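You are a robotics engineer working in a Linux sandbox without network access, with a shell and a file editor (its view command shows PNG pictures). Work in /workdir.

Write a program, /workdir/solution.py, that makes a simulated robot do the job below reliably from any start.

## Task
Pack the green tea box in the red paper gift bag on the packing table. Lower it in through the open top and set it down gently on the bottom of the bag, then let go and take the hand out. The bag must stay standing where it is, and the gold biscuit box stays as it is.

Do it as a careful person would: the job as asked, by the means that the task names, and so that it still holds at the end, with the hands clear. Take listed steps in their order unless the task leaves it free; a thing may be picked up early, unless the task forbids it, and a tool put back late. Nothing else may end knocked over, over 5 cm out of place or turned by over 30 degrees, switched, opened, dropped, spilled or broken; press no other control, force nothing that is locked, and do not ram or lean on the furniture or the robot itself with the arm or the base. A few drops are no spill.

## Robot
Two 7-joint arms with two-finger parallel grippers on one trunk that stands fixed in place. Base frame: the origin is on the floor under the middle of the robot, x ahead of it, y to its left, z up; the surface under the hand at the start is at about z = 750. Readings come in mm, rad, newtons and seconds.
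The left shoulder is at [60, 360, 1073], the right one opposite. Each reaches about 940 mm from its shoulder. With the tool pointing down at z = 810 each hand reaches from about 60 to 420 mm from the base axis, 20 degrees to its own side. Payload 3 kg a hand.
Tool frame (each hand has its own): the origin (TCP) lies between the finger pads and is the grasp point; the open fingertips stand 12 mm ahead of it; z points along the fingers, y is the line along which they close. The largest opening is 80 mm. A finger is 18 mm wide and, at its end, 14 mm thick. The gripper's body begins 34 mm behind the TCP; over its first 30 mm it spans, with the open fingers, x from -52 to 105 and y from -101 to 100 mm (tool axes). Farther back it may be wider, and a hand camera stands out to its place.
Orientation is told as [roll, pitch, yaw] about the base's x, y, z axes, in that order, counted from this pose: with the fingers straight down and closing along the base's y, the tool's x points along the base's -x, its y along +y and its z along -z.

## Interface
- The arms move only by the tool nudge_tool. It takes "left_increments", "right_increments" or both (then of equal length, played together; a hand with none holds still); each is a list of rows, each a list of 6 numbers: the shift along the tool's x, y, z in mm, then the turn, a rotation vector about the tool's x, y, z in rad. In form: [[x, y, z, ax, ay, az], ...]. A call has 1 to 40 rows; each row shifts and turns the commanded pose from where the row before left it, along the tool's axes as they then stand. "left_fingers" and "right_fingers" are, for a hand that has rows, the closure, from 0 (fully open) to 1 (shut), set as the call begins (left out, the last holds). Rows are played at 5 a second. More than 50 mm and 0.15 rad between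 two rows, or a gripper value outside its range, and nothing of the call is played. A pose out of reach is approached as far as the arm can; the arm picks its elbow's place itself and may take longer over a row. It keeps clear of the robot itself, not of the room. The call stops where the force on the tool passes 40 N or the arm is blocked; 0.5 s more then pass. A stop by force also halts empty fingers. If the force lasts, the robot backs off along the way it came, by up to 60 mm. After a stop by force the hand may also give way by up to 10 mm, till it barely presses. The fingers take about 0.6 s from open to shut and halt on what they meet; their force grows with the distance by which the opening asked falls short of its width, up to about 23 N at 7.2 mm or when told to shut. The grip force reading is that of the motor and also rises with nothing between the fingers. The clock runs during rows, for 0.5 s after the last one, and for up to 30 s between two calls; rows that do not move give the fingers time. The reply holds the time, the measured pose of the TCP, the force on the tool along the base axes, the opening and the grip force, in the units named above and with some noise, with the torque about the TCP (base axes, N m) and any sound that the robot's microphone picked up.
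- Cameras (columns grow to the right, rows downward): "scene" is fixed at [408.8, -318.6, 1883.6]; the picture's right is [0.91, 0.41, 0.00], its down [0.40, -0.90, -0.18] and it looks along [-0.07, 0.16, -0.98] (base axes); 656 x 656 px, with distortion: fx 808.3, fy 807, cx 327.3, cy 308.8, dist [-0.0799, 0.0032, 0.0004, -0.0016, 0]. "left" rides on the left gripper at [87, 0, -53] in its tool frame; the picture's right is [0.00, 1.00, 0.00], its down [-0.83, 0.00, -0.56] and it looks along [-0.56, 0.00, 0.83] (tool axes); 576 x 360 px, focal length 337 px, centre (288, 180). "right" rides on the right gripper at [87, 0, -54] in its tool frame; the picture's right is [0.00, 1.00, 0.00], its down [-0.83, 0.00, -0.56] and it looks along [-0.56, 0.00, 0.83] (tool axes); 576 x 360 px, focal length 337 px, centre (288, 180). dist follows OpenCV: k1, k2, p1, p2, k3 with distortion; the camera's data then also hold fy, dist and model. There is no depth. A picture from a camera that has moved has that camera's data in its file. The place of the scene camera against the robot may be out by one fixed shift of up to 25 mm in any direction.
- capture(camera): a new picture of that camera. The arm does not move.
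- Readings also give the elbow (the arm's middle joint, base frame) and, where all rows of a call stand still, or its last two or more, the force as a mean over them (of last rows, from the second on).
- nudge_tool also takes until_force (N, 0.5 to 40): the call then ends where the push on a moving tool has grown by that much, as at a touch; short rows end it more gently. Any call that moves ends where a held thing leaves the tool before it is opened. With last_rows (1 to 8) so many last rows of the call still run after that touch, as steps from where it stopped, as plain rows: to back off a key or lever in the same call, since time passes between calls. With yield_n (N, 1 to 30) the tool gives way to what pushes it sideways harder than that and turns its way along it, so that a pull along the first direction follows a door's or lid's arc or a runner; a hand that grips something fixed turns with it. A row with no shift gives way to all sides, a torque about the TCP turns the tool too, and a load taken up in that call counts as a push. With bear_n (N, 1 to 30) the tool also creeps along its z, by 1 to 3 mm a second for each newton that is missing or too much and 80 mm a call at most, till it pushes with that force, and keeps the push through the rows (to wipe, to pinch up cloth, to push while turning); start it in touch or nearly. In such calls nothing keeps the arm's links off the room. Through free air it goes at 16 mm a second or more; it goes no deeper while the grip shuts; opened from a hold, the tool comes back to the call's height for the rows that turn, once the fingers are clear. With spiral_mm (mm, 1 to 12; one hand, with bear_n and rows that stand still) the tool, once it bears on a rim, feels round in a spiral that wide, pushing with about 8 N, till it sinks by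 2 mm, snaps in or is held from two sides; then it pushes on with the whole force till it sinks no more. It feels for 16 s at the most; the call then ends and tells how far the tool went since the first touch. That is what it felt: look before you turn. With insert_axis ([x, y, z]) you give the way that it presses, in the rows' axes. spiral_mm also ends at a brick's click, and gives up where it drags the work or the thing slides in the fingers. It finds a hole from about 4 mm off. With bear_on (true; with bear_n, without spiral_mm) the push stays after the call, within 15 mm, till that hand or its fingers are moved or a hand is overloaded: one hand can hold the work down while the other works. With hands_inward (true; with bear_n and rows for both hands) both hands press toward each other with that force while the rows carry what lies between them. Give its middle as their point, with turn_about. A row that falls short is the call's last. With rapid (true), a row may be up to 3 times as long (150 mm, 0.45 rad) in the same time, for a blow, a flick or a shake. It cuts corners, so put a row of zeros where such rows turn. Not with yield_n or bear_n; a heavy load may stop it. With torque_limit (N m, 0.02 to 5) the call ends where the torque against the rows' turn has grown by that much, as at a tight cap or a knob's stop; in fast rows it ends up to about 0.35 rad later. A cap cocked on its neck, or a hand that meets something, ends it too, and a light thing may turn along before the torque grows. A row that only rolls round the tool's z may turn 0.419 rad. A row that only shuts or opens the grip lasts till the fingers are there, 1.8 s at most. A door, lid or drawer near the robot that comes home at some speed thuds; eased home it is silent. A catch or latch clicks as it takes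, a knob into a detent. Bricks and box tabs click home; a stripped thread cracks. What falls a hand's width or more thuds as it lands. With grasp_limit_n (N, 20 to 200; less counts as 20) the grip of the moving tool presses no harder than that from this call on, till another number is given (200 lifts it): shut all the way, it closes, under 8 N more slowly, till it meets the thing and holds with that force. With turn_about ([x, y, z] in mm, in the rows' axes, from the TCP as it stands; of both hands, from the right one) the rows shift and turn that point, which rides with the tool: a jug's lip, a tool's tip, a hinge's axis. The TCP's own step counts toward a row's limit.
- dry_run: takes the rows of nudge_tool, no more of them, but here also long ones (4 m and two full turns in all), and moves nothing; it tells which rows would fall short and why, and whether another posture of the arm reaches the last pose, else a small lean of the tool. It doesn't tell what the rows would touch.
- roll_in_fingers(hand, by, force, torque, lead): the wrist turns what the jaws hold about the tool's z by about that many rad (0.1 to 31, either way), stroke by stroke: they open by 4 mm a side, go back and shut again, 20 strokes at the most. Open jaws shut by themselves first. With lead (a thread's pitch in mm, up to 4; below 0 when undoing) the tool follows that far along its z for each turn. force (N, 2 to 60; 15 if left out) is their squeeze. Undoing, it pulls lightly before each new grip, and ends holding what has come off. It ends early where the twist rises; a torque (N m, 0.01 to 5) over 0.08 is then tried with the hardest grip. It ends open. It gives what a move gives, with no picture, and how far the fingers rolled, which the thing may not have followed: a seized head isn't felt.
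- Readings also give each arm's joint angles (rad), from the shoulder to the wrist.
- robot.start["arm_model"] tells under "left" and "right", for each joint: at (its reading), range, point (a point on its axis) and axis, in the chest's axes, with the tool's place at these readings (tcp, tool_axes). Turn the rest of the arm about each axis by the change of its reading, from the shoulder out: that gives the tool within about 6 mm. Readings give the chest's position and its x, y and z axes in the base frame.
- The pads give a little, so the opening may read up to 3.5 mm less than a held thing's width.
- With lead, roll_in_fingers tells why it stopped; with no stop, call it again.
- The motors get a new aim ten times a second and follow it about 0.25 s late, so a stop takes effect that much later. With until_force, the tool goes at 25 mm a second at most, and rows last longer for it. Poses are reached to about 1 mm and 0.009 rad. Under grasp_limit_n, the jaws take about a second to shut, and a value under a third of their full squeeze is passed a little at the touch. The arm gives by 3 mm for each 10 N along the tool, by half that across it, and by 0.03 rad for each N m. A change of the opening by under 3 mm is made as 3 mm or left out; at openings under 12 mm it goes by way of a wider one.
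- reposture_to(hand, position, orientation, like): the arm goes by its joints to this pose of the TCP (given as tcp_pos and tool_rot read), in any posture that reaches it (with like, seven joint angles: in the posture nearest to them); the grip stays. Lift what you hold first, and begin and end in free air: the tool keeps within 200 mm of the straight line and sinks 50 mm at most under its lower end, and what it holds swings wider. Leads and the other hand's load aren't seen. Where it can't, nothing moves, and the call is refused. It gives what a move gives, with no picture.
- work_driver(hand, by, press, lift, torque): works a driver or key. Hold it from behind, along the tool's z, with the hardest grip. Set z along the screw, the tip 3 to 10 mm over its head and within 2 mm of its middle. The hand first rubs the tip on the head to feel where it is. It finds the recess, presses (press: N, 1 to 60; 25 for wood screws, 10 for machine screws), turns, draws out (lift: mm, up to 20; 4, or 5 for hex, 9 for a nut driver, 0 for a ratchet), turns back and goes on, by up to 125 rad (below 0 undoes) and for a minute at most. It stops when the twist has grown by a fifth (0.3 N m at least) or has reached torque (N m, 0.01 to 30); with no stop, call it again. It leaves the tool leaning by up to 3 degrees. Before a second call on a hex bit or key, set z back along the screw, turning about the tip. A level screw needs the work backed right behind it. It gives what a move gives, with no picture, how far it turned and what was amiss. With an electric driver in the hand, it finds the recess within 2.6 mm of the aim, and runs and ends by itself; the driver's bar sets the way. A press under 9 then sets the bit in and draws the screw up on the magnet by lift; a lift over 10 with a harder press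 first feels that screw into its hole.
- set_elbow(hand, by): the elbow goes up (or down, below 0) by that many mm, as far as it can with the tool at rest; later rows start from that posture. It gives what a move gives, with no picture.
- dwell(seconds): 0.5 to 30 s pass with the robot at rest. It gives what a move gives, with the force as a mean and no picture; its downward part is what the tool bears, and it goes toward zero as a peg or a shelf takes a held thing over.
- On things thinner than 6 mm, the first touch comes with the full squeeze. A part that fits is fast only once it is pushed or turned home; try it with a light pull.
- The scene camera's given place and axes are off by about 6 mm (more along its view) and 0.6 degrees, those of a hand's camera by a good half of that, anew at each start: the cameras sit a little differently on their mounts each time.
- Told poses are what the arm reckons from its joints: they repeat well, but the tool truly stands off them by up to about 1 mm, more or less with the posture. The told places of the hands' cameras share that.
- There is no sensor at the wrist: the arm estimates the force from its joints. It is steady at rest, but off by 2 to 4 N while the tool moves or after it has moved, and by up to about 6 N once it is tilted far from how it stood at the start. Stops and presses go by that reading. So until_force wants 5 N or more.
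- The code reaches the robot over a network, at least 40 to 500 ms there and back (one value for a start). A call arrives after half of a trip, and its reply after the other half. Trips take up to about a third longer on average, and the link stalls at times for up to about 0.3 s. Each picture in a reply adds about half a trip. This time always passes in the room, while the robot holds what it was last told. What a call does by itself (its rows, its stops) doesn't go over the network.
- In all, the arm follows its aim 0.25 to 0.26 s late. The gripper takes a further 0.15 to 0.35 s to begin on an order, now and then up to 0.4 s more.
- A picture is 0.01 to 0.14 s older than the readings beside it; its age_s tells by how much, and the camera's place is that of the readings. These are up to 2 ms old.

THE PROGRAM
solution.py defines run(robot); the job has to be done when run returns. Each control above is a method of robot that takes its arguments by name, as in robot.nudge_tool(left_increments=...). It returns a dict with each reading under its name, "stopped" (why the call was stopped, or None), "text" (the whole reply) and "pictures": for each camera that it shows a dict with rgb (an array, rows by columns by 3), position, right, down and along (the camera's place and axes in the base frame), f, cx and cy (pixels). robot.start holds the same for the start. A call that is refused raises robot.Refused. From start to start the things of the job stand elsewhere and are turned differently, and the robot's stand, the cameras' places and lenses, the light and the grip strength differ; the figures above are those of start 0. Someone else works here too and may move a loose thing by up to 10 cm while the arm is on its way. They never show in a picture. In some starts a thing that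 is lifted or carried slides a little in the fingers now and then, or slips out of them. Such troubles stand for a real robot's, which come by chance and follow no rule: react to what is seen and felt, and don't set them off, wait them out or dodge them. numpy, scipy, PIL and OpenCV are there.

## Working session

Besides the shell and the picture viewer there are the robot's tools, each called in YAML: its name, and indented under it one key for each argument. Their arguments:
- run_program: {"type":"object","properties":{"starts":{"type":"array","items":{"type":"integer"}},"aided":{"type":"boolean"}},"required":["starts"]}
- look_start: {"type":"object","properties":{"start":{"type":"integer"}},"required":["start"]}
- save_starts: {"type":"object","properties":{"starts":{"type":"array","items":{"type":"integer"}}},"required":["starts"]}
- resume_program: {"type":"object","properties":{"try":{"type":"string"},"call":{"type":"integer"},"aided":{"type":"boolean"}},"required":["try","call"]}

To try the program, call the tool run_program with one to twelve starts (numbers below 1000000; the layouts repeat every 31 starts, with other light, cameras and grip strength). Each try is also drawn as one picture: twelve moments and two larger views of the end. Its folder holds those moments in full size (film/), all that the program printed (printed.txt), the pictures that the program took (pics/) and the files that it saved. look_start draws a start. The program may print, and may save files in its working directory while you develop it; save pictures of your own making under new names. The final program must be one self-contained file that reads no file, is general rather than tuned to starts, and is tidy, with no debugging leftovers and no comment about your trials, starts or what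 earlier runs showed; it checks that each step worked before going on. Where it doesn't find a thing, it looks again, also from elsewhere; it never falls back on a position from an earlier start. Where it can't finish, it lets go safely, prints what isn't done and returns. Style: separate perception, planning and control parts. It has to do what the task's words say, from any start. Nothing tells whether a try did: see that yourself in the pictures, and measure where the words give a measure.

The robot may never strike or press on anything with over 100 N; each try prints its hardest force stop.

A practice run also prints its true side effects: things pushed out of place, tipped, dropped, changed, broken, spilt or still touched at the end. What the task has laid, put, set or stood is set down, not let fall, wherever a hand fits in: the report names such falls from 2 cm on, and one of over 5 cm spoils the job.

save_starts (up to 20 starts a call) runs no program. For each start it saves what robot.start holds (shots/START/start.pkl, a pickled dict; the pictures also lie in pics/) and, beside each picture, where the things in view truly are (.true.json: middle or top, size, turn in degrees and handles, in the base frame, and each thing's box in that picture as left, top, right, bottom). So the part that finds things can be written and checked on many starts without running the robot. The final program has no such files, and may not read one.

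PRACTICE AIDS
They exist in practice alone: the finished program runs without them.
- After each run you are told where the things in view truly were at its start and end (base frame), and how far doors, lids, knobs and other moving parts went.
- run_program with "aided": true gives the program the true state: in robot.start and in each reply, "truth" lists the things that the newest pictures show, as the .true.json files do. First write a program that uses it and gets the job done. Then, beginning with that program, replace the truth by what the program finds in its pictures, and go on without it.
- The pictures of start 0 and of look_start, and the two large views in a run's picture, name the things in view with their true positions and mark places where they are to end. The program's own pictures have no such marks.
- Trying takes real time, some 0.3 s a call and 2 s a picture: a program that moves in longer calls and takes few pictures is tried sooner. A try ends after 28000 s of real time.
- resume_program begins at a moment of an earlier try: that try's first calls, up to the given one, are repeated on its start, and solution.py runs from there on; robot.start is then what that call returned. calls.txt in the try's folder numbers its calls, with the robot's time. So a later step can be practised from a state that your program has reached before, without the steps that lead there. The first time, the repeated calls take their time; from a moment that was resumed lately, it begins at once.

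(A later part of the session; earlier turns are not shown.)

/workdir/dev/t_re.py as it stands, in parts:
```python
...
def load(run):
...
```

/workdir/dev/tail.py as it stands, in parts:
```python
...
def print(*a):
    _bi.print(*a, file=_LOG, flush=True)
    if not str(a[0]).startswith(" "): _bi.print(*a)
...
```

View /workdir/runs/051_start174/film.png

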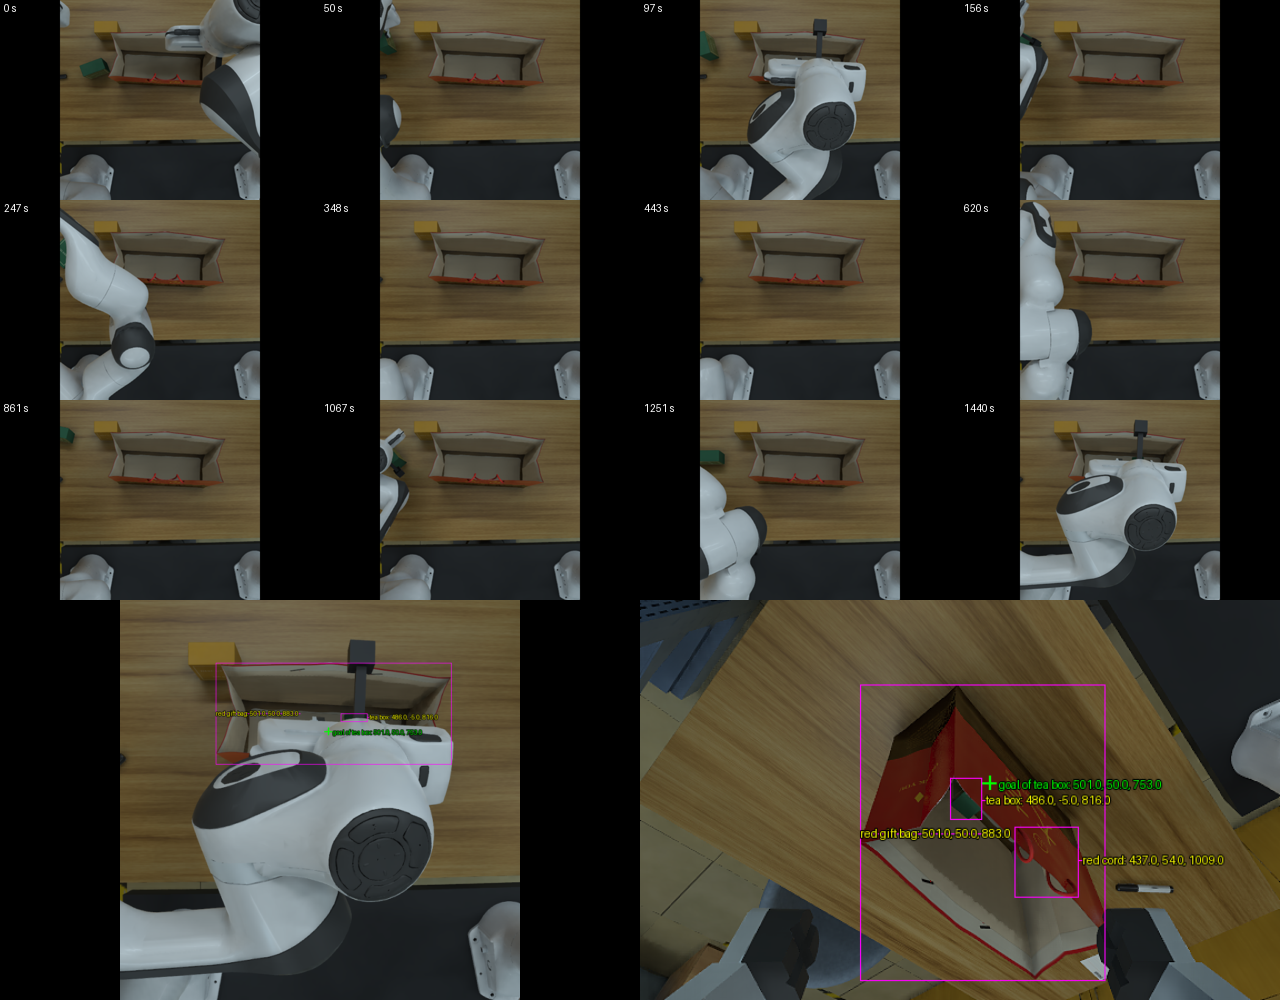

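```bash
cd /workdir; cat dev/sheet.py; ls runs/051_start180 runs/051_start174/pics | head -30; cut -c1-210 runs/051_start180/calls.txt | sed -n '1,110p'
```

```text
import sys,glob,json,numpy as np,cv2
from PIL import Image
fs=[f for f in sorted(glob.glob(sys.argv[1]+'/pics/*.png')) if 'scene' not in f and '/000_' not in f]
a,b=int(sys.argv[2]),int(sys.argv[3]); cols=int(sys.argv[4]) if len(sys.argv)>4 else 4
w=1600//cols; h=w*360//576; T=[]
for f in fs[a:b]:
    im=cv2.resize(np.array(Image.open(f).convert('RGB')),(w,h),interpolation=cv2.INTER_AREA); cv2.putText(im,f.split('/')[-1][:5],(3,14),0,0.5,(255,255,0),1); T.append(im)
while len(T)%cols: T.append(np.zeros_like(T[0]))
Image.fromarray(np.vstack([np.hstack(T[i:i+cols]) for i in range(0,len(T),cols)])).save(sys.argv[5] if len(sys.argv)>5 else 'dev/m.png'); print(len(fs))
runs/051_start174/pics:
000_left.json
000_left.png
000_right.json
000_right.png
000_scene.json
000_scene.png
005_left.json
005_left.png
007_left.json
007_left.png
010_left.json
010_left.png
015_left.json
015_left.png
018_left.json
018_left.png
022_left.json
022_left.png
030_left.json
030_left.png
032_left.json
032_left.png
036_left.json
036_left.png
039_left.json
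039_left.png
047_left.json
047_left.png
049_left.json
1 4.5 s nudge_tool
2 8.1 s nudge_tool
3 8.2 s capture
4 12.4 s nudge_tool
5 12.5 s capture
6 15.2 s nudge_tool
7 15.4 s capture
8 17.9 s nudge_tool
9 21.6 s nudge_tool
10 26.9 s nudge_tool
11 27.0 s capture
12 31.6 s nudge_tool
13 31.7 s capture
14 34.0 s nudge_tool
15 35.9 s nudge_tool
16 37.9 s nudge_tool
17 39.6 s nudge_tool
18 44.5 s nudge_tool
19 52.8 s nudge_tool
20 52.9 s capture
21 57.1 s nudge_tool
22 57.2 s capture
23 59.9 s nudge_tool
24 60.0 s capture
25 77.8 s nudge_tool
26 81.5 s nudge_tool
27 86.8 s nudge_tool
28 86.9 s capture
29 91.5 s nudge_tool
30 91.7 s capture
31 93.8 s nudge_tool
32 95.6 s nudge_tool
33 98.7 s nudge_tool
34 104.5 s nudge_tool
35 104.7 s capture
36 113.7 s nudge_tool
37 116.4 s nudge_tool
38 118.4 s nudge_tool
39 119.9 s nudge_tool
40 124.8 s nudge_tool
41 129.4 s nudge_tool
42 129.6 s capture
43 134.9 s nudge_tool
44 135.0 s capture
45 153.7 s nudge_tool
46 155.6 s reposture_to
47 159.7 s nudge_tool
48 159.9 s capture
49 164.2 s nudge_tool
50 164.4 s capture
51 166.7 s nudge_tool
52 171.1 s nudge_tool
53 175.8 s nudge_tool
54 175.9 s capture
55 177.2 s nudge_tool
56 178.9 s nudge_tool
57 180.4 s nudge_tool
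58 182.1 s nudge_tool
59 188.0 s nudge_tool
60 188.2 s capture
61 192.2 s nudge_tool
62 192.4 s capture
63 195.0 s nudge_tool
64 195.1 s capture
65 213.6 s nudge_tool
66 217.6 s nudge_tool
67 217.7 s capture
68 222.1 s nudge_tool
69 222.2 s capture
70 224.4 s nudge_tool
71 231.7 s nudge_tool
72 231.8 s capture
73 232.8 s nudge_tool
74 235.1 s nudge_tool
75 236.6 s nudge_tool
76 238.0 s nudge_tool
77 246.4 s nudge_tool
78 246.5 s capture
79 255.9 s nudge_tool
80 258.6 s nudge_tool
81 258.7 s capture
82 267.7 s nudge_tool
83 270.4 s nudge_tool
84 270.5 s capture
85 273.1 s nudge_tool
86 278.3 s nudge_tool
87 278.5 s capture
88 283.0 s nudge_tool
89 283.2 s capture
90 285.6 s nudge_tool
91 287.2 s nudge_tool
92 289.2 s nudge_tool
93 290.9 s nudge_tool
94 295.6 s nudge_tool
95 295.8 s capture
96 299.9 s nudge_tool
97 300.0 s capture
98 302.6 s nudge_tool
99 302.8 s capture
100 317.2 s nudge_tool
101 322.5 s nudge_tool
102 322.6 s capture
103 327.2 s nudge_tool
104 327.3 s capture
105 329.5 s nudge_tool
106 331.2 s nudge_tool
107 333.2 s nudge_tool
108 334.9 s nudge_tool
109 339.6 s nudge_tool
110 339.7 s capture
```

```bash
cd /workdir && ls runs | tail -15 && cat runs/051_start174/printed.txt | head -80 && cat dev/sheet.py
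```

```text
050_start153
050_start167
050_start169
051_start170
051_start171
051_start172
051_start173
051_start174
051_start175
051_start176
051_start177
051_start178
051_start179
051_start180
051_start181
Setback: the box slipped out of the fingers.
Setback: the box slipped out of the fingers.
Setback: the box slipped out of the fingers.
Setback: the box slipped out of the fingers.
Setback: the box slipped out of the fingers.
Setback: the box slipped out of the fingers.
Setback: the box slipped out of the fingers.
Setback: the box slipped out of the fingers.
Setback: the box slipped out of the fingers.
Setback: the box slipped out of the fingers.
Setback: the box slipped out of the fingers.
The tea box is packed in the bag.
import sys,glob,json,numpy as np,cv2
from PIL import Image
fs=[f for f in sorted(glob.glob(sys.argv[1]+'/pics/*.png')) if 'scene' not in f and '/000_' not in f]
a,b=int(sys.argv[2]),int(sys.argv[3]); cols=int(sys.argv[4]) if len(sys.argv)>4 else 4
w=1600//cols; h=w*360//576; T=[]
for f in fs[a:b]:
    im=cv2.resize(np.array(Image.open(f).convert('RGB')),(w,h),interpolation=cv2.INTER_AREA); cv2.putText(im,f.split('/')[-1][:5],(3,14),0,0.5,(255,255,0),1); T.append(im)
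while len(T)%cols: T.append(np.zeros_like(T[0]))
Image.fromarray(np.vstack([np.hstack(T[i:i+cols]) for i in range(0,len(T),cols)])).save(sys.argv[5] if len(sys.argv)>5 else 'dev/m.png'); print(len(fs))
```

```bash
cd /workdir && cat runs/051_start180/printed.txt | head -60; sed -n 55,90p runs/051_start180/calls.txt | cut -c1-220; ls runs/051_start180 runs/051_start180/pics | head -120
```

```text
Setback: the box slipped out of the fingers.
Setback: the box has shifted in the fingers.
Setback: the box slipped out of the fingers.
Setback: a move of the left hand ended early (stopped in row 19 (left hand): the force on the tool passed its limit at 40 N (the readings are from after the stop); the commanded pose is now the measured one).
Setback: the box slipped out of the fingers.
Setback: the box slipped out of the fingers.
The tea box is packed in the bag.
55 177.2 s nudge_tool
56 178.9 s nudge_tool
57 180.4 s nudge_tool
58 182.1 s nudge_tool
59 188.0 s nudge_tool
60 188.2 s capture
61 192.2 s nudge_tool
62 192.4 s capture
63 195.0 s nudge_tool
64 195.1 s capture
65 213.6 s nudge_tool
66 217.6 s nudge_tool
67 217.7 s capture
68 222.1 s nudge_tool
69 222.2 s capture
70 224.4 s nudge_tool
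71 231.7 s nudge_tool
72 231.8 s capture
73 232.8 s nudge_tool
74 235.1 s nudge_tool
75 236.6 s nudge_tool
76 238.0 s nudge_tool
77 246.4 s nudge_tool
78 246.5 s capture
79 255.9 s nudge_tool
80 258.6 s nudge_tool
81 258.7 s capture
82 267.7 s nudge_tool
83 270.4 s nudge_tool
84 270.5 s capture
85 273.1 s nudge_tool
86 278.3 s nudge_tool
87 278.5 s capture
88 283.0 s nudge_tool
89 283.2 s capture
90 285.6 s nudge_tool
runs/051_start180:
calls.txt
film
film.png
pics
printed.txt
solution.py

runs/051_start180/pics:
000_left.json
000_left.png
000_right.json
000_right.png
000_scene.json
000_scene.png
004_left.json
004_left.png
006_left.json
006_left.png
009_left.json
009_left.png
015_right.json
015_right.png
017_right.json
017_right.png
027_left.json
027_left.png
029_left.json
029_left.png
032_left.json
032_left.png
038_right.json
038_right.png
040_right.json
040_right.png
047_right.json
047_right.png
057_left.json
057_left.png
059_left.json
059_left.png
064_left.json
064_left.png
067_left.json
067_left.png
072_left.json
072_left.png
079_left.json
079_left.png
081_left.json
081_left.png
083_left.json
083_left.png
087_left.json
087_left.png
089_left.json
089_left.png
093_left.json
093_left.png
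100_left.json
100_left.png
103_left.json
103_left.png
107_left.json
107_left.png
110_left.json
110_left.png
113_left.json
113_left.png
119_left.json
119_left.png
122_left.json
122_left.png
124_left.json
124_left.png
128_left.json
128_left.png
130_left.json
130_left.png
137_left.json
137_left.png
139_left.json
139_left.png
141_left.json
141_left.png
146_left.json
146_left.png
148_left.json
148_left.png
152_left.json
152_left.png
158_left.json
158_left.png
162_left.json
162_left.png
166_left.json
166_left.png
168_left.json
168_left.png
174_left.json
174_left.png
183_left.json
183_left.png
```

```bash
cd /workdir && python3 dev/sheet.py runs/051_start180 11 23 4 dev/m.png && python3 dev/sheet.py runs/051_start174 0 42 6 dev/m2.png; cat runs/051_start174/calls.txt | wc -l
```

```text
44
143
480
```

View /workdir/dev/m.png

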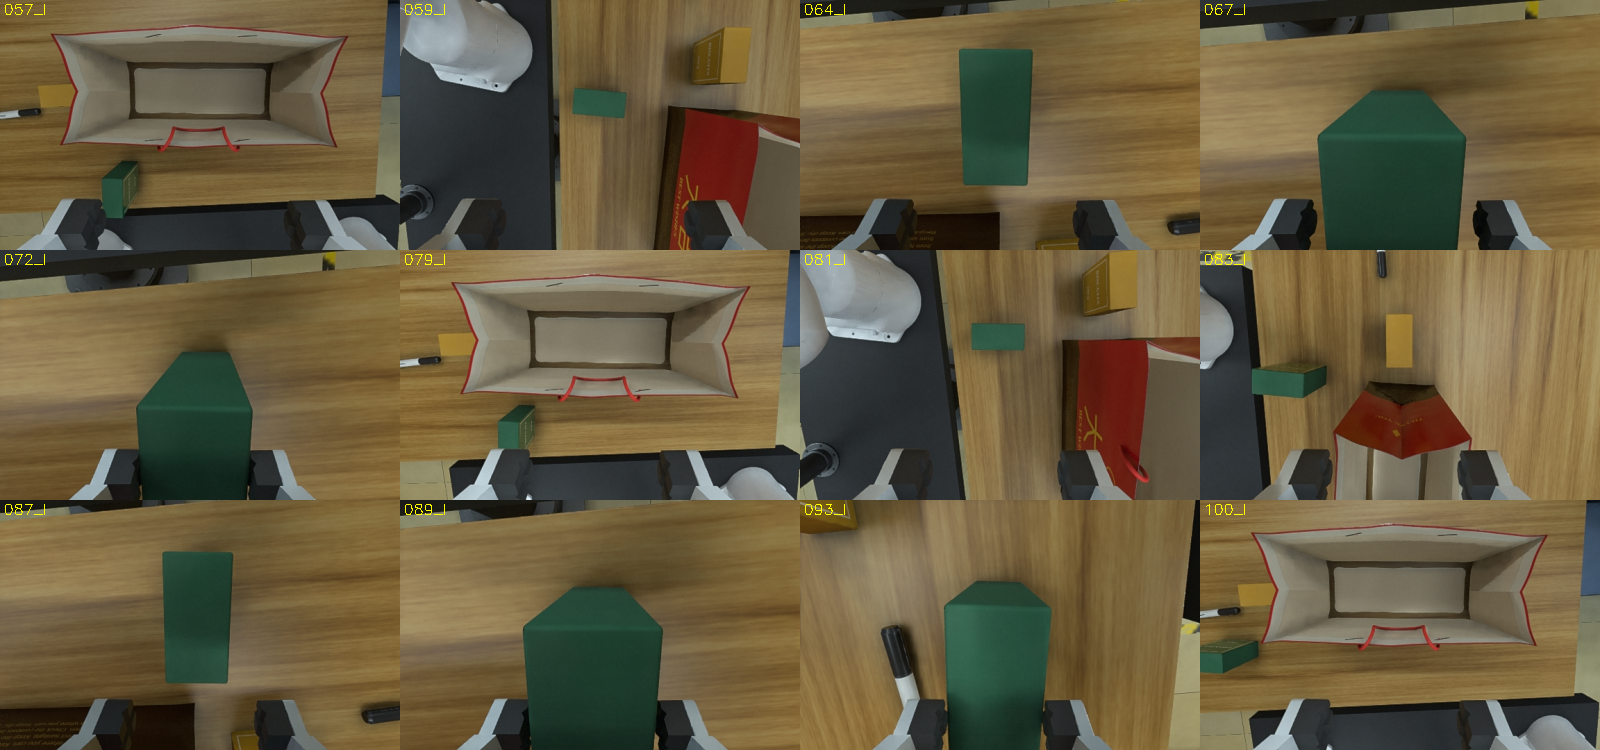

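View /workdir/dev/m2.png

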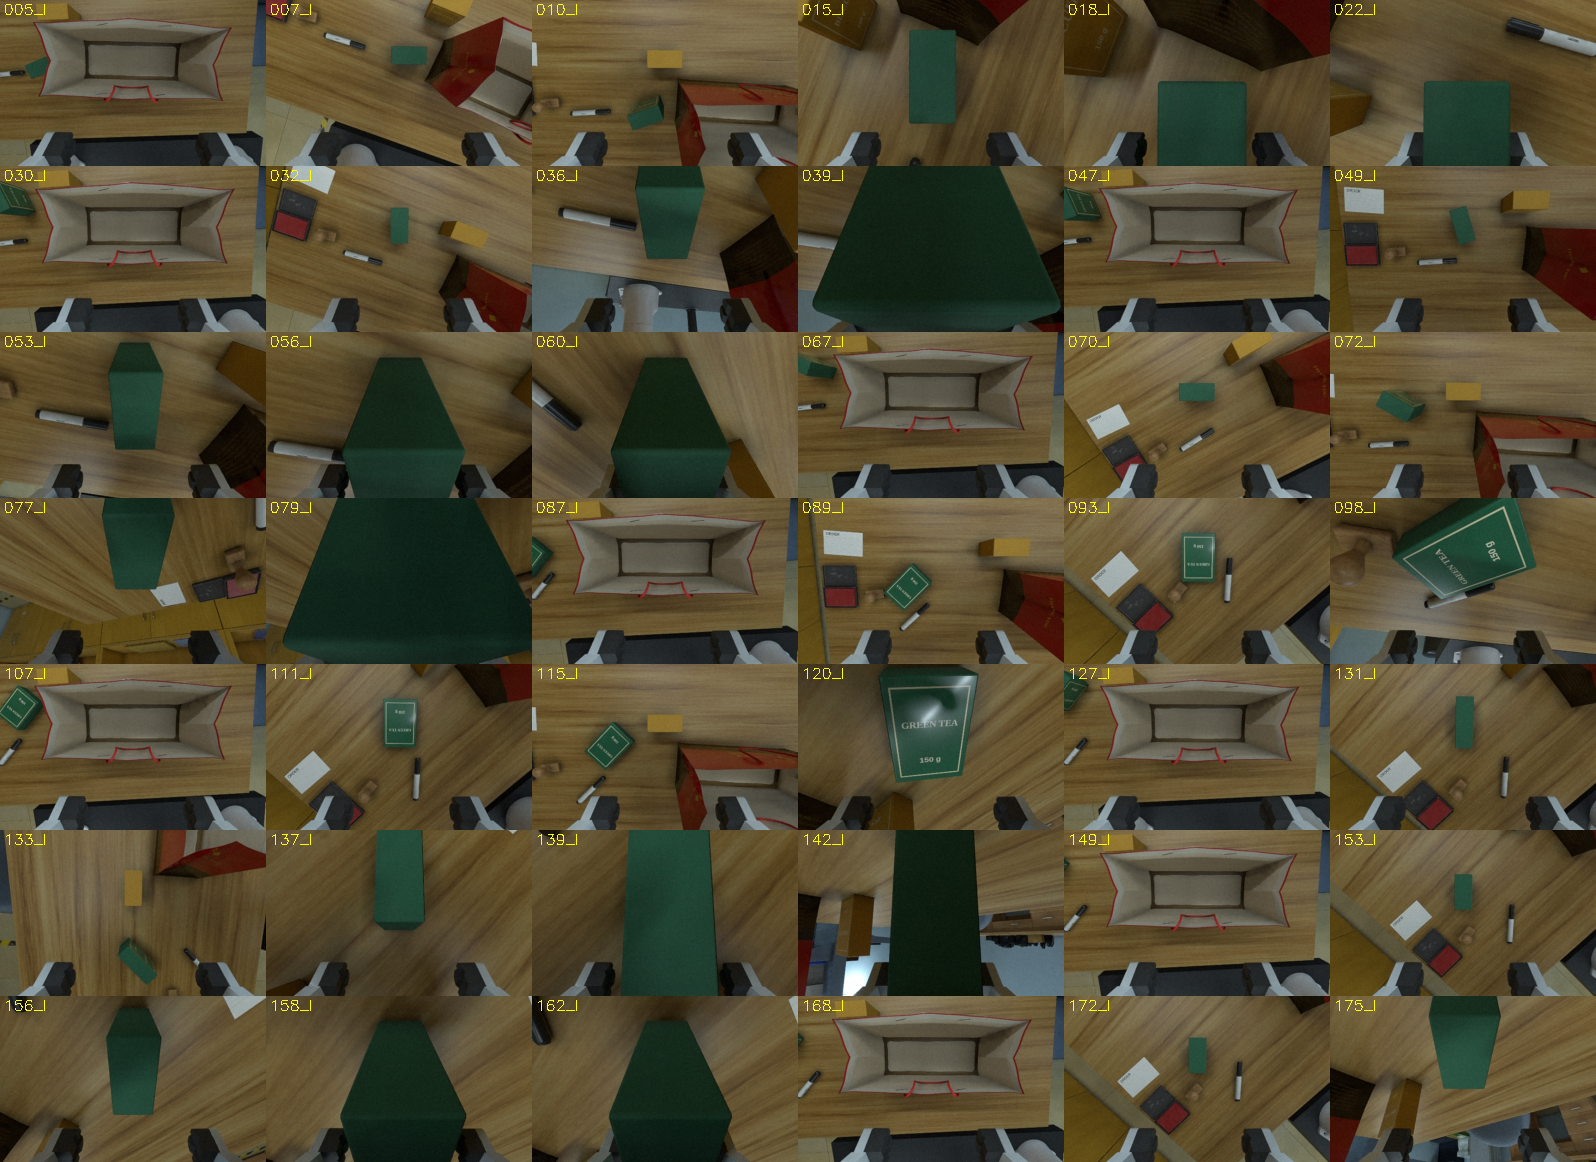

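```bash
cd /workdir && for n in 064 067 072 079 081 087 089 093; do python3 -c "
import json;d=json.load(open('runs/051_start180/pics/${n}_left.json'));print('$n',{k:d[k] for k in d if k in('position','along','down','right')})"; done; sed -n 1,60p src/4_job.py
```

```text
064 {'position': [248.2, 252.8, 1026.2], 'right': [0.0819, 0.9966, 0.0027], 'down': [0.9655, -0.0801, 0.2478], 'along': [0.2471, -0.0176, -0.9688]}
067 {'position': [219.7, 254.7, 946.3], 'right': [0.0815, 0.9967, 0.0025], 'down': [0.9661, -0.0796, 0.2457], 'along': [0.2451, -0.0177, -0.9693]}
072 {'position': [218.2, 255.8, 963.2], 'right': [0.0865, 0.9962, 0.004], 'down': [0.9629, -0.0846, 0.2562], 'along': [0.2556, -0.0183, -0.9666]}
079 {'position': [502.3, 50.1, 1355.4], 'right': [-0.0482, -0.9989, -0.0026], 'down': [-0.9873, 0.0473, 0.1517], 'along': [-0.1514, 0.0098, -0.9885]}
081 {'position': [297.0, 250.8, 1280.4], 'right': [0.9957, -0.0922, 0.0007], 'down': [-0.0912, -0.9844, 0.1509], 'along': [-0.0131, -0.1503, -0.9885]}
087 {'position': [262.2, 259.5, 1032.2], 'right': [0.092, 0.9957, 0.0047], 'down': [0.9664, -0.0905, 0.2404], 'along': [0.2399, -0.0176, -0.9706]}
089 {'position': [234.4, 263.1, 951.0], 'right': [0.0937, 0.9956, -0.0005], 'down': [0.9637, -0.0905, 0.2514], 'along': [0.2502, -0.024, -0.9679]}
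093 {'position': [366.5, 416.8, 972.5], 'right': [-0.9954, 0.0951, 0.006], 'down': [0.0934, 0.9621, 0.2562], 'along': [0.0187, 0.2556, -0.9666]}
# ======================================================================================================
# The job
# ======================================================================================================

MOST_ROUNDS, MOST_SETBACKS_IN_A_ROW = 60, 6
SEARCH_PLACES = [np.array([x, y, TABLE_Z]) for x in (500.0, 800.0) for y in (0.0, 350.0, -350.0, 650.0)]
ALL_ROUND = np.pi / 2 * np.arange(4)

# The looks at the tea box: how far aside in x and y, from what distance, and the match that will do.
TEA_LOOKS = ((0, 0, 400, 0.85), (0, 0, 400, 0.85), (60, 0, 450, 0.85), (-60, 0, 450, 0.8), (0, 60, 450, 0.7),
             (0, 0, 370, 0.7))


class Job:
    def __init__(self, robot):
        self.body, self.scene = Body(robot), Scene()
        self.mounts = dict.fromkeys(("scene", *HANDS), np.zeros(6))
        self.uncalibrated = set(HANDS)
        self.hands = list(HANDS)        # in the order of preference
        self.packers = []               # those that reach into the bag
        self.table_views = []           # by the free hands since the last setback
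        self.taken_from = None          # the hand's pose at the last grasp
        self.wary = False               # the box has slipped, and has not been shifted to a safer place since
        self.set_down_in_bag = False
        self.note_roughly([self.view(camera, picture) for camera, picture in robot.start["pictures"].items()])

    # ---- Looking ----

    def view(self, camera, picture=None):
        view = View(picture or self.body.picture(camera), camera in HANDS, self.mounts[camera])
        if camera in self.uncalibrated and self.body.opening(camera) > FULL_OPENING - 2:
            mount = fit_mount(view.mounted(np.zeros(6)), self.body.tool(camera), self.body.opening(camera))
            if mount is not None:
                self.mounts[camera] = view.mount = mount
                self.uncalibrated.remove(camera)
        if camera in HANDS and not self.body.loads[camera]:
            self.table_views.append(view)
        return view

    def note_roughly(self, views):
        """Fill in what is not known from the best of these pictures."""
        if not self.scene.bag:
            score, bag = max(map(guess_bag, views), key=lambda guess: guess[0])
            self.scene.bag = bag if score > 0.22 else None
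        if not self.scene.tea:
            self.scene.tea = best_box(map(sight_tea, views), 0.45)
        if not self.scene.gold:
            self.scene.gold = best_box(map(sight_gold, views), 0.6)

    def look_at(self, target, headings, distance):
        """A picture from above by a free hand; None if none gets there."""
        stances = [stance for stance in self.stances() if not stance.load]
        motion = plan_look(stances, target, headings, distance, self.scene.everything)
        if not motion:
            return None
        self.travel(motion)
        return self.view(motion.hand)

    def search(self, name):
        """Look about until the bag or the tea box is known roughly."""
```

```bash
cd /workdir && sed -n 60,420p src/4_job.py
```

```text
        """Look about until the bag or the tea box is known roughly."""
        if not getattr(self.scene, name):
            self.note_roughly([self.view(camera) for camera in ("scene", *HANDS)])
        for place in SEARCH_PLACES:
            if getattr(self.scene, name):
                return
            view = self.look_at(place, (0.0, np.pi), 600.0)
            self.note_roughly([view] * bool(view) + [self.view("scene")])
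        if not getattr(self.scene, name):
            raise Setback(f"the {name} was not found")

    def measure_bag(self):
        """Fit the bag's rim in a picture from above; gives that picture."""
        for distance in (310.0, 310.0, 340.0, 280.0):
            self.search("bag")
            guess = self.scene.bag
            self.choose_hands()
            view = self.look_at(guess.centre, guess.yaw + ALL_ROUND[1::2], distance)
            if not view:
                continue
            score, rough = guess_bag(view)
            fit = fit_rim(view, rough)
            if fit.match > 0.6 and fit.length > 600 and fit.ends > 60:
                self.scene.bag = fit.bag
                return view
            self.scene.bag = rough if score > 0.22 else None
        raise Setback("the bag's rim could not be made out")

    def measure_tea(self):
        """Fit the tea box in a picture from above, stepping aside if glare spoils the fit; gives that picture."""
        for aside_x, aside_y, distance, least_match in TEA_LOOKS:
            self.search("tea")
            guess = self.scene.tea
            view = self.look_at(guess.centre + [aside_x, aside_y, guess.size[2] / 2], guess.yaw + ALL_ROUND, distance)
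            if not view:
                continue
            seen = sight_tea(view)
            self.scene.tea = best_box([seen], 0.45)
            if seen and seen.whole and seen.match > least_match and flat_distance(seen.block.centre, guess.centre) < 50:
                return view
        raise Setback("the tea box could not be made out")

    def measure_gold(self, view):
        """Fit the gold box in that picture, or in one of its own if it stands near the tea box and is not seen well."""
        def fits_in(view):
            seen = view and sight_gold(view)
            if seen and seen.match > 0.7 and (seen.whole or not self.scene.gold):
                self.scene.gold = seen.block
                return seen.whole
            return False

        if not fits_in(view) and self.scene.gold and flat_distance(self.scene.gold.centre, self.scene.tea.centre) < 250:
            fits_in(self.look_at(self.scene.gold.centre + UPRIGHT[2] / 2 * UP, self.scene.gold.yaw + ALL_ROUND, 400.0))

    def survey(self):
        """Measure the things anew; gives whether the tea box is seen in the bag."""
        view = self.measure_bag()
        seen = sight_tea(view)
        if seen and self.scene.bag.holds(seen.block):
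            return True
        view = self.measure_tea()
        if self.scene.bag.holds(self.scene.tea):
            return True
        self.measure_gold(view)
        return False

    def check_load(self, hand):
        """See how the box sits in the fingers now; gives the picture."""
        view = self.view(hand)
        load = sight_held_box(view, self.body.tool(hand), self.body.loads[hand])
        if load:
            self.body.loads[hand] = load
        return view, bool(load)

    # ---- Moving ----

    def stances(self):
        """How the arms stand, and then the other postures that a free arm could change to."""
        present = [self.body.stance(hand) for hand in self.hands]
        others = [repostured(stance, swivel) for stance in present for swivel in SWIVELS if not stance.load]
        return present + [stance for stance in others if stance]

    def choose_hands(self):
        """Prefer an arm that can pack, and of those the one nearer to its work."""
        self.packers = [hand for hand in HANDS if can_pack(self.body.stance(hand), self.scene)]
        things = [thing.centre for thing in (self.scene.bag, self.scene.tea) if thing]
        farthest = {hand: max(flat_distance(chain.shoulder, thing) for thing in things)
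                    for hand, chain in self.body.chains.items()}
        self.hands.sort(key=lambda hand: (hand not in self.packers, farthest[hand]))

    def make_room(self, *motions):
        """Take the other arm out of the way of these motions, if it is in it."""
        busy, other = self.body.stance(motions[0].hand), HANDS[1 - HANDS.index(motions[0].hand)]
        swept = np.vstack([motion.spheres for motion in motions])
        gap = gap_between(self.body.stance(other).spheres, swept)
        if gap > 35.0:
            return
        postures = [stance for stance in self.stances() if stance.chain.hand == other]
        motion = first_of(plan_giving_way(idle, busy, swept, self.scene.everything, margin)
                          for margin in (50.0, 15.0) if margin > gap for idle in postures)
        if motion:
            self.body.assume(motion.start)
            self.body.move(other, motion.waypoints)
        elif gap < 0:
            raise Setback("the other arm can't get out of the way")

    def travel(self, motion, *then, pace=None):
        self.make_room(motion, *then)
        self.body.assume(motion.start)
        self.body.move(motion.hand, motion.waypoints, pace)

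    def come_close(self, approach, *then):
        """Bring the open hand over the tea box and see that it is still where it was; gives the box."""
        self.body.set_fingers(approach.hand, approach.start.opening)
        self.travel(approach, *then)
        view = self.view(approach.hand)
        seen = refit_box(view, view.green, self.scene.tea, (40, 20, 12, 8))
        if seen.match < 0.6 or displacement(seen.block, self.scene.tea, 45.0) > 10:
            raise Setback("the tea box has moved")
        return seen.block

    def pick_up(self, pick, *then):
        """Close the fingers on the tea box; gives the hand."""
        body, hand = self.body, pick.approach.hand
        self.scene.tea = self.come_close(pick.approach, pick.descent, *then)
        pose = pick.grip.on(self.scene.tea)
        try:
            body.feel_along(hand, [pose.backed(STAND_OFF - 10), pose])
            expected = self.scene.tea.seen_from(body.tool(hand))
            between = sight_held_box(self.view(hand), body.tool(hand), expected)
            if not between or np.linalg.norm(between.centre - expected.centre) > 7:
                raise Setback("the tea box is not between the fingers")
            body.take(hand, replace(between, centre=between.centre * [1, 0, 1]))
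        except Setback:
            body.set_fingers(hand, pick.grip.opening)
            body.move(hand, [pose.backed(STAND_OFF)], GENTLE_PACE)
            raise
        self.taken_from = body.pose(hand)
        return hand

    def carry_to(self, hand, poses, planned=None):
        """Take the held box to just above the table, level, with the hand at the first of these places that will do."""
        stance = self.body.stance(hand)
        level = (replace(pose, lean=level_lean(pose, stance.load)) for pose in poses)
        motion = first_of(plan_put(stance, pose, self.scene.bystanders, margin, floor)
                          for pose in level for margins in MARGINS for floor in FLOORS for margin in margins) or planned
        if not motion:
            raise Setback("there is no room to put the box down")
        self.travel(replace(motion, start=stance), pace=GENTLE_PACE)

    def put_down(self, hand, poses, planned=None):
        """Stand the held box on the table with the hand at one of these places, and draw the hand back."""
        body = self.body
        self.carry_to(hand, poses, planned)
        _, load_seen = self.check_load(hand)
        if abs(level_lean(body.pose(hand), body.loads[hand]) - body.pose(hand).lean) > np.radians(4):
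            self.carry_to(hand, [body.pose(hand)])
        self.let_go(hand, 12.0 if load_seen else 26.0)
        body.back_off(hand, STAND_OFF)

    def let_go(self, hand, slack):
        self.body.touch_down(hand, slack)
        self.scene.tea = as_resting(self.body.loads[hand].carried_by(self.body.tool(hand)))
        self.body.set_fingers(hand, RELEASE_OPENING)

    def hover_over_bag(self, hand):
        """Carry the held box over the bag's mouth, following the bag if it has been moved; gives the way in.

        The box hides most of the rim from this hand's camera; where that leaves doubt, the free hand looks.
        """
        body, bag_steady = self.body, False
        for _ in range(3):
            bag, packing = self.scene.bag, plan_packing(body.stance(hand), self.scene)
            if not packing:
                raise Setback("the hand can't get into the bag from here")
            self.travel(packing.carry, packing.descent)
            view, load_seen = self.check_load(hand)
            lean = level_lean(packing.descent.end.pose, body.loads[hand])
            if not load_seen or abs(lean - PACKING_LEAN) > np.radians(6):
                raise Setback("the box has shifted in the fingers")
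            if bag_steady or shows_in_place(view, bag):
                return packing.entry.waypoints(bag, lean)
            self.measure_bag()
            bag_steady = displacement(self.scene.bag, bag, 100.0) < 10
        raise Setback("the bag is not where it was measured")

    # ---- Steps ----

    def pack(self, step):
        """Take the box, lower it to the bottom of the bag, let go and take the hand out."""
        body, hand = self.body, self.pick_up(step.pick, step.lift)
        body.move(hand, step.lift.waypoints[:1], GENTLE_PACE)
        body.move(hand, step.lift.waypoints[1:])
        way_in = self.hover_over_bag(hand)
        way_in.append(resting_pose(way_in[-1], body.loads[hand]).shifted(20 * UP))
        try:
            body.feel_along(hand, way_in)
            self.let_go(hand, 18.0)
            self.set_down_in_bag = True
        finally:
            height = body.pose(hand).point[2]
            body.move(hand, [pose for pose in reversed(way_in) if pose.point[2] > height], (8.0, 0.03))

    def move(self, step):
        if self.scene.tea.size == UPRIGHT:
            self.wary = False
        self.put_down(self.pick_up(step.pick, step.carry), [step.carry.end.pose], step.carry)

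    def begin_stroke(self, step):
        """Bring the fingertips over the box; gives the hand and its way, fitted to where the box is seen from there."""
        seen = self.come_close(step.approach, step.stroke)
        return step.stroke.hand, [pose.going_with(self.scene.tea, seen) for pose in step.stroke.waypoints]

    def tip(self, step):
        hand, way = self.begin_stroke(step)
        self.body.feel_along(hand, way[:1])
        self.body.move(hand, way[1:], TIP_PACE)
        self.scene.tea = step.after

    def drag(self, step):
        """Bear on the box and slide it; if the fingertips catch on the way, the next step begins from there."""
        body, (hand, way) = self.body, self.begin_stroke(step)
        body.feel_along(hand, [way[0].backed(20.0)])
        if not body.play(hand, [way[0].backed(-8.0)], TOUCH_PACE, until_force=TOUCH_FORCE):
            raise Setback("the fingertips did not meet the box")
        under_hand = self.scene.tea.seen_from(body.tool(hand))
        body.play(hand, way[1:-1], DRAG_PACE, bear_n=DRAG_FORCE)
        self.scene.tea = as_resting(under_hand.carried_by(body.tool(hand)))
        body.play(hand, [body.pose(hand).shifted(STAND_OFF * UP)], LOADED_PACE)

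    def choose_step(self):
        """Plan; if nothing can be done, see more of the table round the tea box and beside the bag, and plan again."""
        tea, bag = self.scene.tea, self.scene.bag
        round_tea = [(tea.centre + 180 * direction(bearing), ALL_ROUND, 450.0) for bearing in ALL_ROUND]
        beside_bag = [(bag.point(0, across, 0), bag.yaw + ALL_ROUND[1::2], 520.0) for across in (200, -200)]
        for looks in ([], round_tea + beside_bag):
            for look in looks:
                self.look_at(*look)
            self.scene.clutter = Clutter(self.table_views, self.scene.tea)
            self.choose_hands()
            step = self.packers and StepPlanner(self.stances(), self.packers).next_step(self.scene, self.wary)
            if step:
                return step
        raise Setback("no arm finds a way to take the box into the bag")

    def clear_hands(self):
        """Stand a held box down, open the fingers and take the hands up."""
        for hand in HANDS:
            if self.body.loads[hand]:
                self.put_down(hand, poses_to_put_back(self.body.stance(hand), self.taken_from, self.scene))
            self.body.set_fingers(hand, max(self.body.opening(hand), RELEASE_OPENING))
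            stance = self.body.stance(hand)
            lift = lowest(stance.spheres[:len(HAND_SPHERES)]) < RIM_Z and plan_lift(stance, self.scene.everything)
            if lift:
                self.travel(lift)

    # ---- The whole ----

    def run(self):
        setbacks = 0
        for _ in range(MOST_ROUNDS):
            try:
                self.clear_hands()
                if self.survey():
                    print("The tea box is packed in the bag." if self.set_down_in_bag else
                          "Not done: the tea box is in the bag, but it fell in and was not set down.")
                    return
                step = self.choose_step()
                {Pack: self.pack, Move: self.move, Tip: self.tip, Drag: self.drag}[type(step)](step)
                setbacks = 0
            except Slip as slip:
                print(f"Setback: {slip}.")
                self.scene.tea = Block.resting(slip.place, 0.0, UPRIGHT)
                self.wary, self.table_views = True, []
            except Setback as setback:
                print(f"Setback: {setback}.")
                setbacks, self.table_views = setbacks + 1, []
                if setbacks == MOST_SETBACKS_IN_A_ROW:
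                    break
        self.give_up()

    def give_up(self):
        try:
            self.clear_hands()
        except Setback as setback:
            print(f"The hands could not be cleared: {setback}.")
        print("Not done: the tea box is not packed in the bag.")


def run(robot):
    Job(robot).run()
```

```bash
cd /workdir && cat src/3_control.py; cat dev/tail.py
```

```text
# ======================================================================================================
# Control
# ======================================================================================================

ROWS_PER_CALL = 40
TOOL_AT_ZERO = np.diag([-1.0, 1.0, -1.0])
GUARD_FORCE, TOUCH_FORCE, DRAG_FORCE = 10.0, 6.0, 12.0

# The longest shift and turn of one row.
EMPTY_PACE, LOADED_PACE, GENTLE_PACE = (40.0, 0.13), (25.0, 0.08), (12.0, 0.06)
TIP_PACE, DRAG_PACE, CAREFUL_PACE, TOUCH_PACE = (5.0, 0.06), (2.5, 0.025), (5.0, 0.03), (1.5, 0.03)


class Setback(Exception):
    """A step did not turn out as it should."""


class Slip(Setback):
    def __init__(self, place):
        super().__init__("the box slipped out of the fingers")
        self.place = place


class Body:
    """Moves the arms and keeps their readings."""

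    def __init__(self, robot):
        self.robot, self.readings = robot, robot.start
        chest = Frame(np.array(robot.start["chest position"], float), np.array(robot.start["chest axes"], float).T)
        self.chains = {hand: Chain(hand, robot.start["arm_model"][hand], chest, self.joints(hand), self.tool(hand))
                       for hand in HANDS}
        self.loads = dict.fromkeys(HANDS)

    def tool(self, hand):
        axes = Rotation.from_euler("xyz", self.readings[f"{hand}_tool_rot"]).as_matrix() @ TOOL_AT_ZERO
        return Frame(np.array(self.readings[f"{hand}_tcp_pos"], float), axes)

    def pose(self, hand):
        return Pose.of(self.tool(hand))

    def opening(self, hand):
        return self.readings[f"{hand}_gripper_width"]

    def joints(self, hand):
        return np.array(self.readings[f"{hand}_joint angles"], float)

    def stance(self, hand):
        return Stance(self.chains[hand], self.pose(hand), self.joints(hand), self.opening(hand), self.loads[hand])

    def grips_box(self, hand):
        return abs(self.opening(hand) - UPRIGHT[1]) < 6.0

    def picture(self, camera):
        return self.robot.capture(camera=camera)["pictures"][camera]

    def command(self, control, **arguments):
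        """Gives the reason for a stop, or None."""
        try:
            self.readings = control(**arguments)
        except self.robot.Refused as refusal:
            raise Setback(f"a move was refused ({refusal})") from refusal
        for holder in HANDS:
            if self.loads[holder] and not self.grips_box(holder):
                self.loads[holder] = None
                raise Slip(self.tool(holder).point)
        return self.readings["stopped"]

    def nudge(self, hand, rows, **options):
        return self.command(self.robot.nudge_tool, **{f"{hand}_increments": rows}, **options)

    def assume(self, stance):
        """Change to that posture of the arm; the hand ends where it is."""
        hand = stance.chain.hand
        if np.abs(stance.joints - self.joints(hand)).max() > 0.1:
            stopped = self.command(self.robot.reposture_to, hand=hand, like=stance.joints.tolist(),
                                   position=self.readings[f"{hand}_tcp_pos"],
                                   orientation=self.readings[f"{hand}_tool_rot"])
            if stopped:
                raise Setback(f"the {hand} arm did not change its posture ({stopped})")

    def play(self, hand, waypoints, pace, **options):
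        """Go along the waypoints; gives why the hand did not get to their end, or None."""
        poses = [self.pose(hand)]
        for waypoint in waypoints:
            poses += poses[-1].steps_to(waypoint, *pace)
        for first in range(0, len(poses) - 1, ROWS_PER_CALL):
            part = poses[first:first + ROWS_PER_CALL + 1]
            rows = [[*map(float, (b.point - a.point) @ a.axes), *map(float, turn_vector(a.axes.T @ b.axes))]
                    for a, b in zip(part, part[1:])]
            stopped = self.nudge(hand, rows, **options)
            if stopped:
                return stopped
            tool, aim = self.tool(hand), part[-1]
            shift, turn = aim.point - tool.point, turn_vector(tool.axes.T @ aim.axes)
            if np.linalg.norm(shift) > 10 or np.linalg.norm(turn) > 0.05:
                return "the arm fell short"
        return None

    def move(self, hand, waypoints, pace=None, **options):
        stopped = self.play(hand, waypoints, pace or (LOADED_PACE if self.loads[hand] else EMPTY_PACE), **options)
        if stopped:
            raise Setback(f"a move of the {hand} hand ended early ({stopped})")

    def feel_along(self, hand, waypoints):
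        self.move(hand, waypoints, CAREFUL_PACE, until_force=GUARD_FORCE)

    def back_off(self, hand, distance):
        self.move(hand, [self.pose(hand).backed(distance)], LOADED_PACE)

    def set_fingers(self, hand, opening):
        self.loads[hand] = None
        for _ in range(3):
            if abs(self.opening(hand) - opening) < 2.0:
                return
            self.nudge(hand, [[0.0] * 6] * 4, **{f"{hand}_fingers": 1 - opening / FULL_OPENING})
        raise Setback("the fingers did not open")

    def take(self, hand, load):
        self.nudge(hand, [[0.0] * 6] * 5, **{f"{hand}_fingers": 1.0})
        if not self.grips_box(hand):
            raise Setback("the fingers did not close on the box")
        self.loads[hand] = load

    def touch_down(self, hand, slack):
        """Lower the load until it stands at the table's height; it may have slid down in the fingers by slack."""
        resting, height = resting_pose(self.pose(hand), self.loads[hand]), np.inf
        for _ in range(4):
            stopped = self.play(hand, [resting.shifted(-6 * UP)], TOUCH_PACE, until_force=TOUCH_FORCE)
            before, height = height, self.tool(hand).point[2] - resting.point[2]
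            if height < 3.0 or (height < slack and before - height < 2.0):
                return
        raise Setback(f"the box did not come to stand ({stopped})")




# ---------------- development tail ----------------
import pickle as _pickle, time as _time
np.set_printoptions(suppress=True, linewidth=200, precision=1)
_PICS = []
import builtins as _bi
_LOG = open("log.txt", "w")
def print(*a):
    _bi.print(*a, file=_LOG, flush=True)
    if not str(a[0]).startswith(" "): _bi.print(*a)
def _truth(reply):
    t = reply.get("truth")
    if not t: return ""
    out = []
    for x in (t["things"] if isinstance(t, dict) else t):
        if x["name"] == "tea box": out.append(f"tea {x.get('centre')} y{x.get('yaw')} t{x.get('tilt')}")
        if x["name"] == "red gift bag": out.append(f"bag {np.mean(x['corners'], axis=0) if 'corners' in x else x.get('centre')} top {x.get('top_z')}")
    return " TRUE " + "; ".join(out)
_nudge = Body.nudge
def nudge(self, hand, rows, **o):
    try: return _nudge(self, hand, rows, **o)
    finally:
        r = self.readings; p = self.pose(hand)
        print(f"  t{r['time']:.0f} {hand[0]} {len(rows)}r {p.point} hd{np.degrees(wrap(p.heading)):.0f} ln{np.degrees(p.lean):.0f} w{r[hand+'_gripper_width']} F{r[hand+'_wrist_force']} q{np.round(r[hand+'_joint angles'],2).tolist()}", (r['stopped'] or '')[:110], ('TEXT ' + ' | '.join(l for l in r['text'].split('\n') if not l.startswith(('left_', 'right_', 'chest', 'time')))[:400]) if any(k in r['text'] for k in ('short', 'reach', 'sound', 'heard', 'thud', 'block')) else '')
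Body.nudge = nudge
def picture(self, camera):
    r = self.robot.capture(camera=camera); p = dict(r["pictures"][camera])
    print(f"  pic{len(_PICS)} {camera}{_truth(r)}")
    _PICS.append(dict(p, cam=camera, state={k: v for k, v in self.readings.items() if k not in ('pictures', 'text', 'truth')}, truth=r.get("truth")))
    return p
Body.picture = picture
def _log(name, show):
    f = globals()[name]
    def g(*a, **k):
        r = f(*a, **k); print(f"    {name}:", show(r, *a)); return r
    globals()[name] = g
_b = lambda b: f"{b.centre} y{np.degrees(wrap(b.yaw, np.pi)):.1f}"
_log("fit_rim", lambda r, *a: f"{_b(r.bag)} m{r.match:.2f} len{r.length:.0f} ends{r.ends:.0f}")
_log("sight_box", lambda r, v, c, s: r and f"{'tea' if len(s) > 1 else 'gold'} {_b(r.block)} m{r.match:.2f} {r.whole}")
_log("sight_held_box", lambda r, v, t, e: r and f"d{r.centre - e.centre} swing{np.degrees(turn_vector(r.axes @ e.axes.T)[1]):.1f}")
_log("fit_mount", lambda r, *a: r if r is None else r[:3])
_log("plan_giving_way", lambda r, *a: r and r.end.pose.point)
_refit = refit_box
def refit_box(v, c, g, *a):
    r = _refit(v, c, g, *a)
    if a: print(f"    refit: {_b(r.block)} m{r.match:.2f}")
    return r
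_hover = Job.hover_over_bag
def hover(self, hand):
    p = plan_packing(self.body.stance(hand), self.scene)
    if p: print(f"    entry side {p.entry.side} tw{np.degrees(p.entry.twist):.0f} ease{np.degrees(p.entry.ease):.0f} rim{p.rim_gap:.1f} q{np.round(p.descent.end.joints, 2).tolist()}")
    return _hover(self, hand)
Job.hover_over_bag = hover
_choose = Job.choose_step
def choose(self):
    t0 = _time.process_time(); st = _choose(self)
    if not isinstance(st, (Tip, Drag)): _PICS.append(dict(rooms=[r.astype(np.uint8) for r in np.clip(self.scene.clutter.rooms, 0, 255)], tea=self.scene.tea.centre))
    if isinstance(st, (Tip, Drag)): print(f"{type(st).__name__} {st.stroke.hand[0]} gap{gap_to(st.stroke.spheres, self.scene.bystanders):.0f} ln{np.degrees(st.stroke.end.pose.lean):.0f} {_b(self.scene.tea)} to {_b(st.after)}")
    else:
        g = st.pick.grip
        print(f"{type(st).__name__} h{self.scene.tea.size[2]:.0f} {st.pick.approach.hand[0]} ln{np.degrees(g.lean):.0f} o{g.offset:.0f} w{g.opening:.0f} gap{gap_to(st.pick.descent.spheres, self.scene.bystanders):.0f}" + (f" to {st.carry.end.pose.point[:2]}" if isinstance(st, Move) else f" room{room_to_fall(g, self.scene):.0f}") + f" wary{self.wary} views{len(self.table_views)} cpu{_time.process_time() - t0:.0f}")
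    return st
Job.choose_step = choose
_assume = Body.assume
def assume(self, st):
    h = st.chain.hand; q = self.joints(h); _assume(self, st)
    if np.abs(st.joints - q).max() > 0.1: print(f"  reposture {h} {np.round(q, 2).tolist()} -> {np.round(self.joints(h), 2).tolist()} asked {np.round(st.joints, 2).tolist()} t{self.readings['time']}")
Body.assume = assume
def run(robot):
    try: Job(robot).run()
    finally: _pickle.dump(_PICS, open("pics.pkl", "wb"))
```

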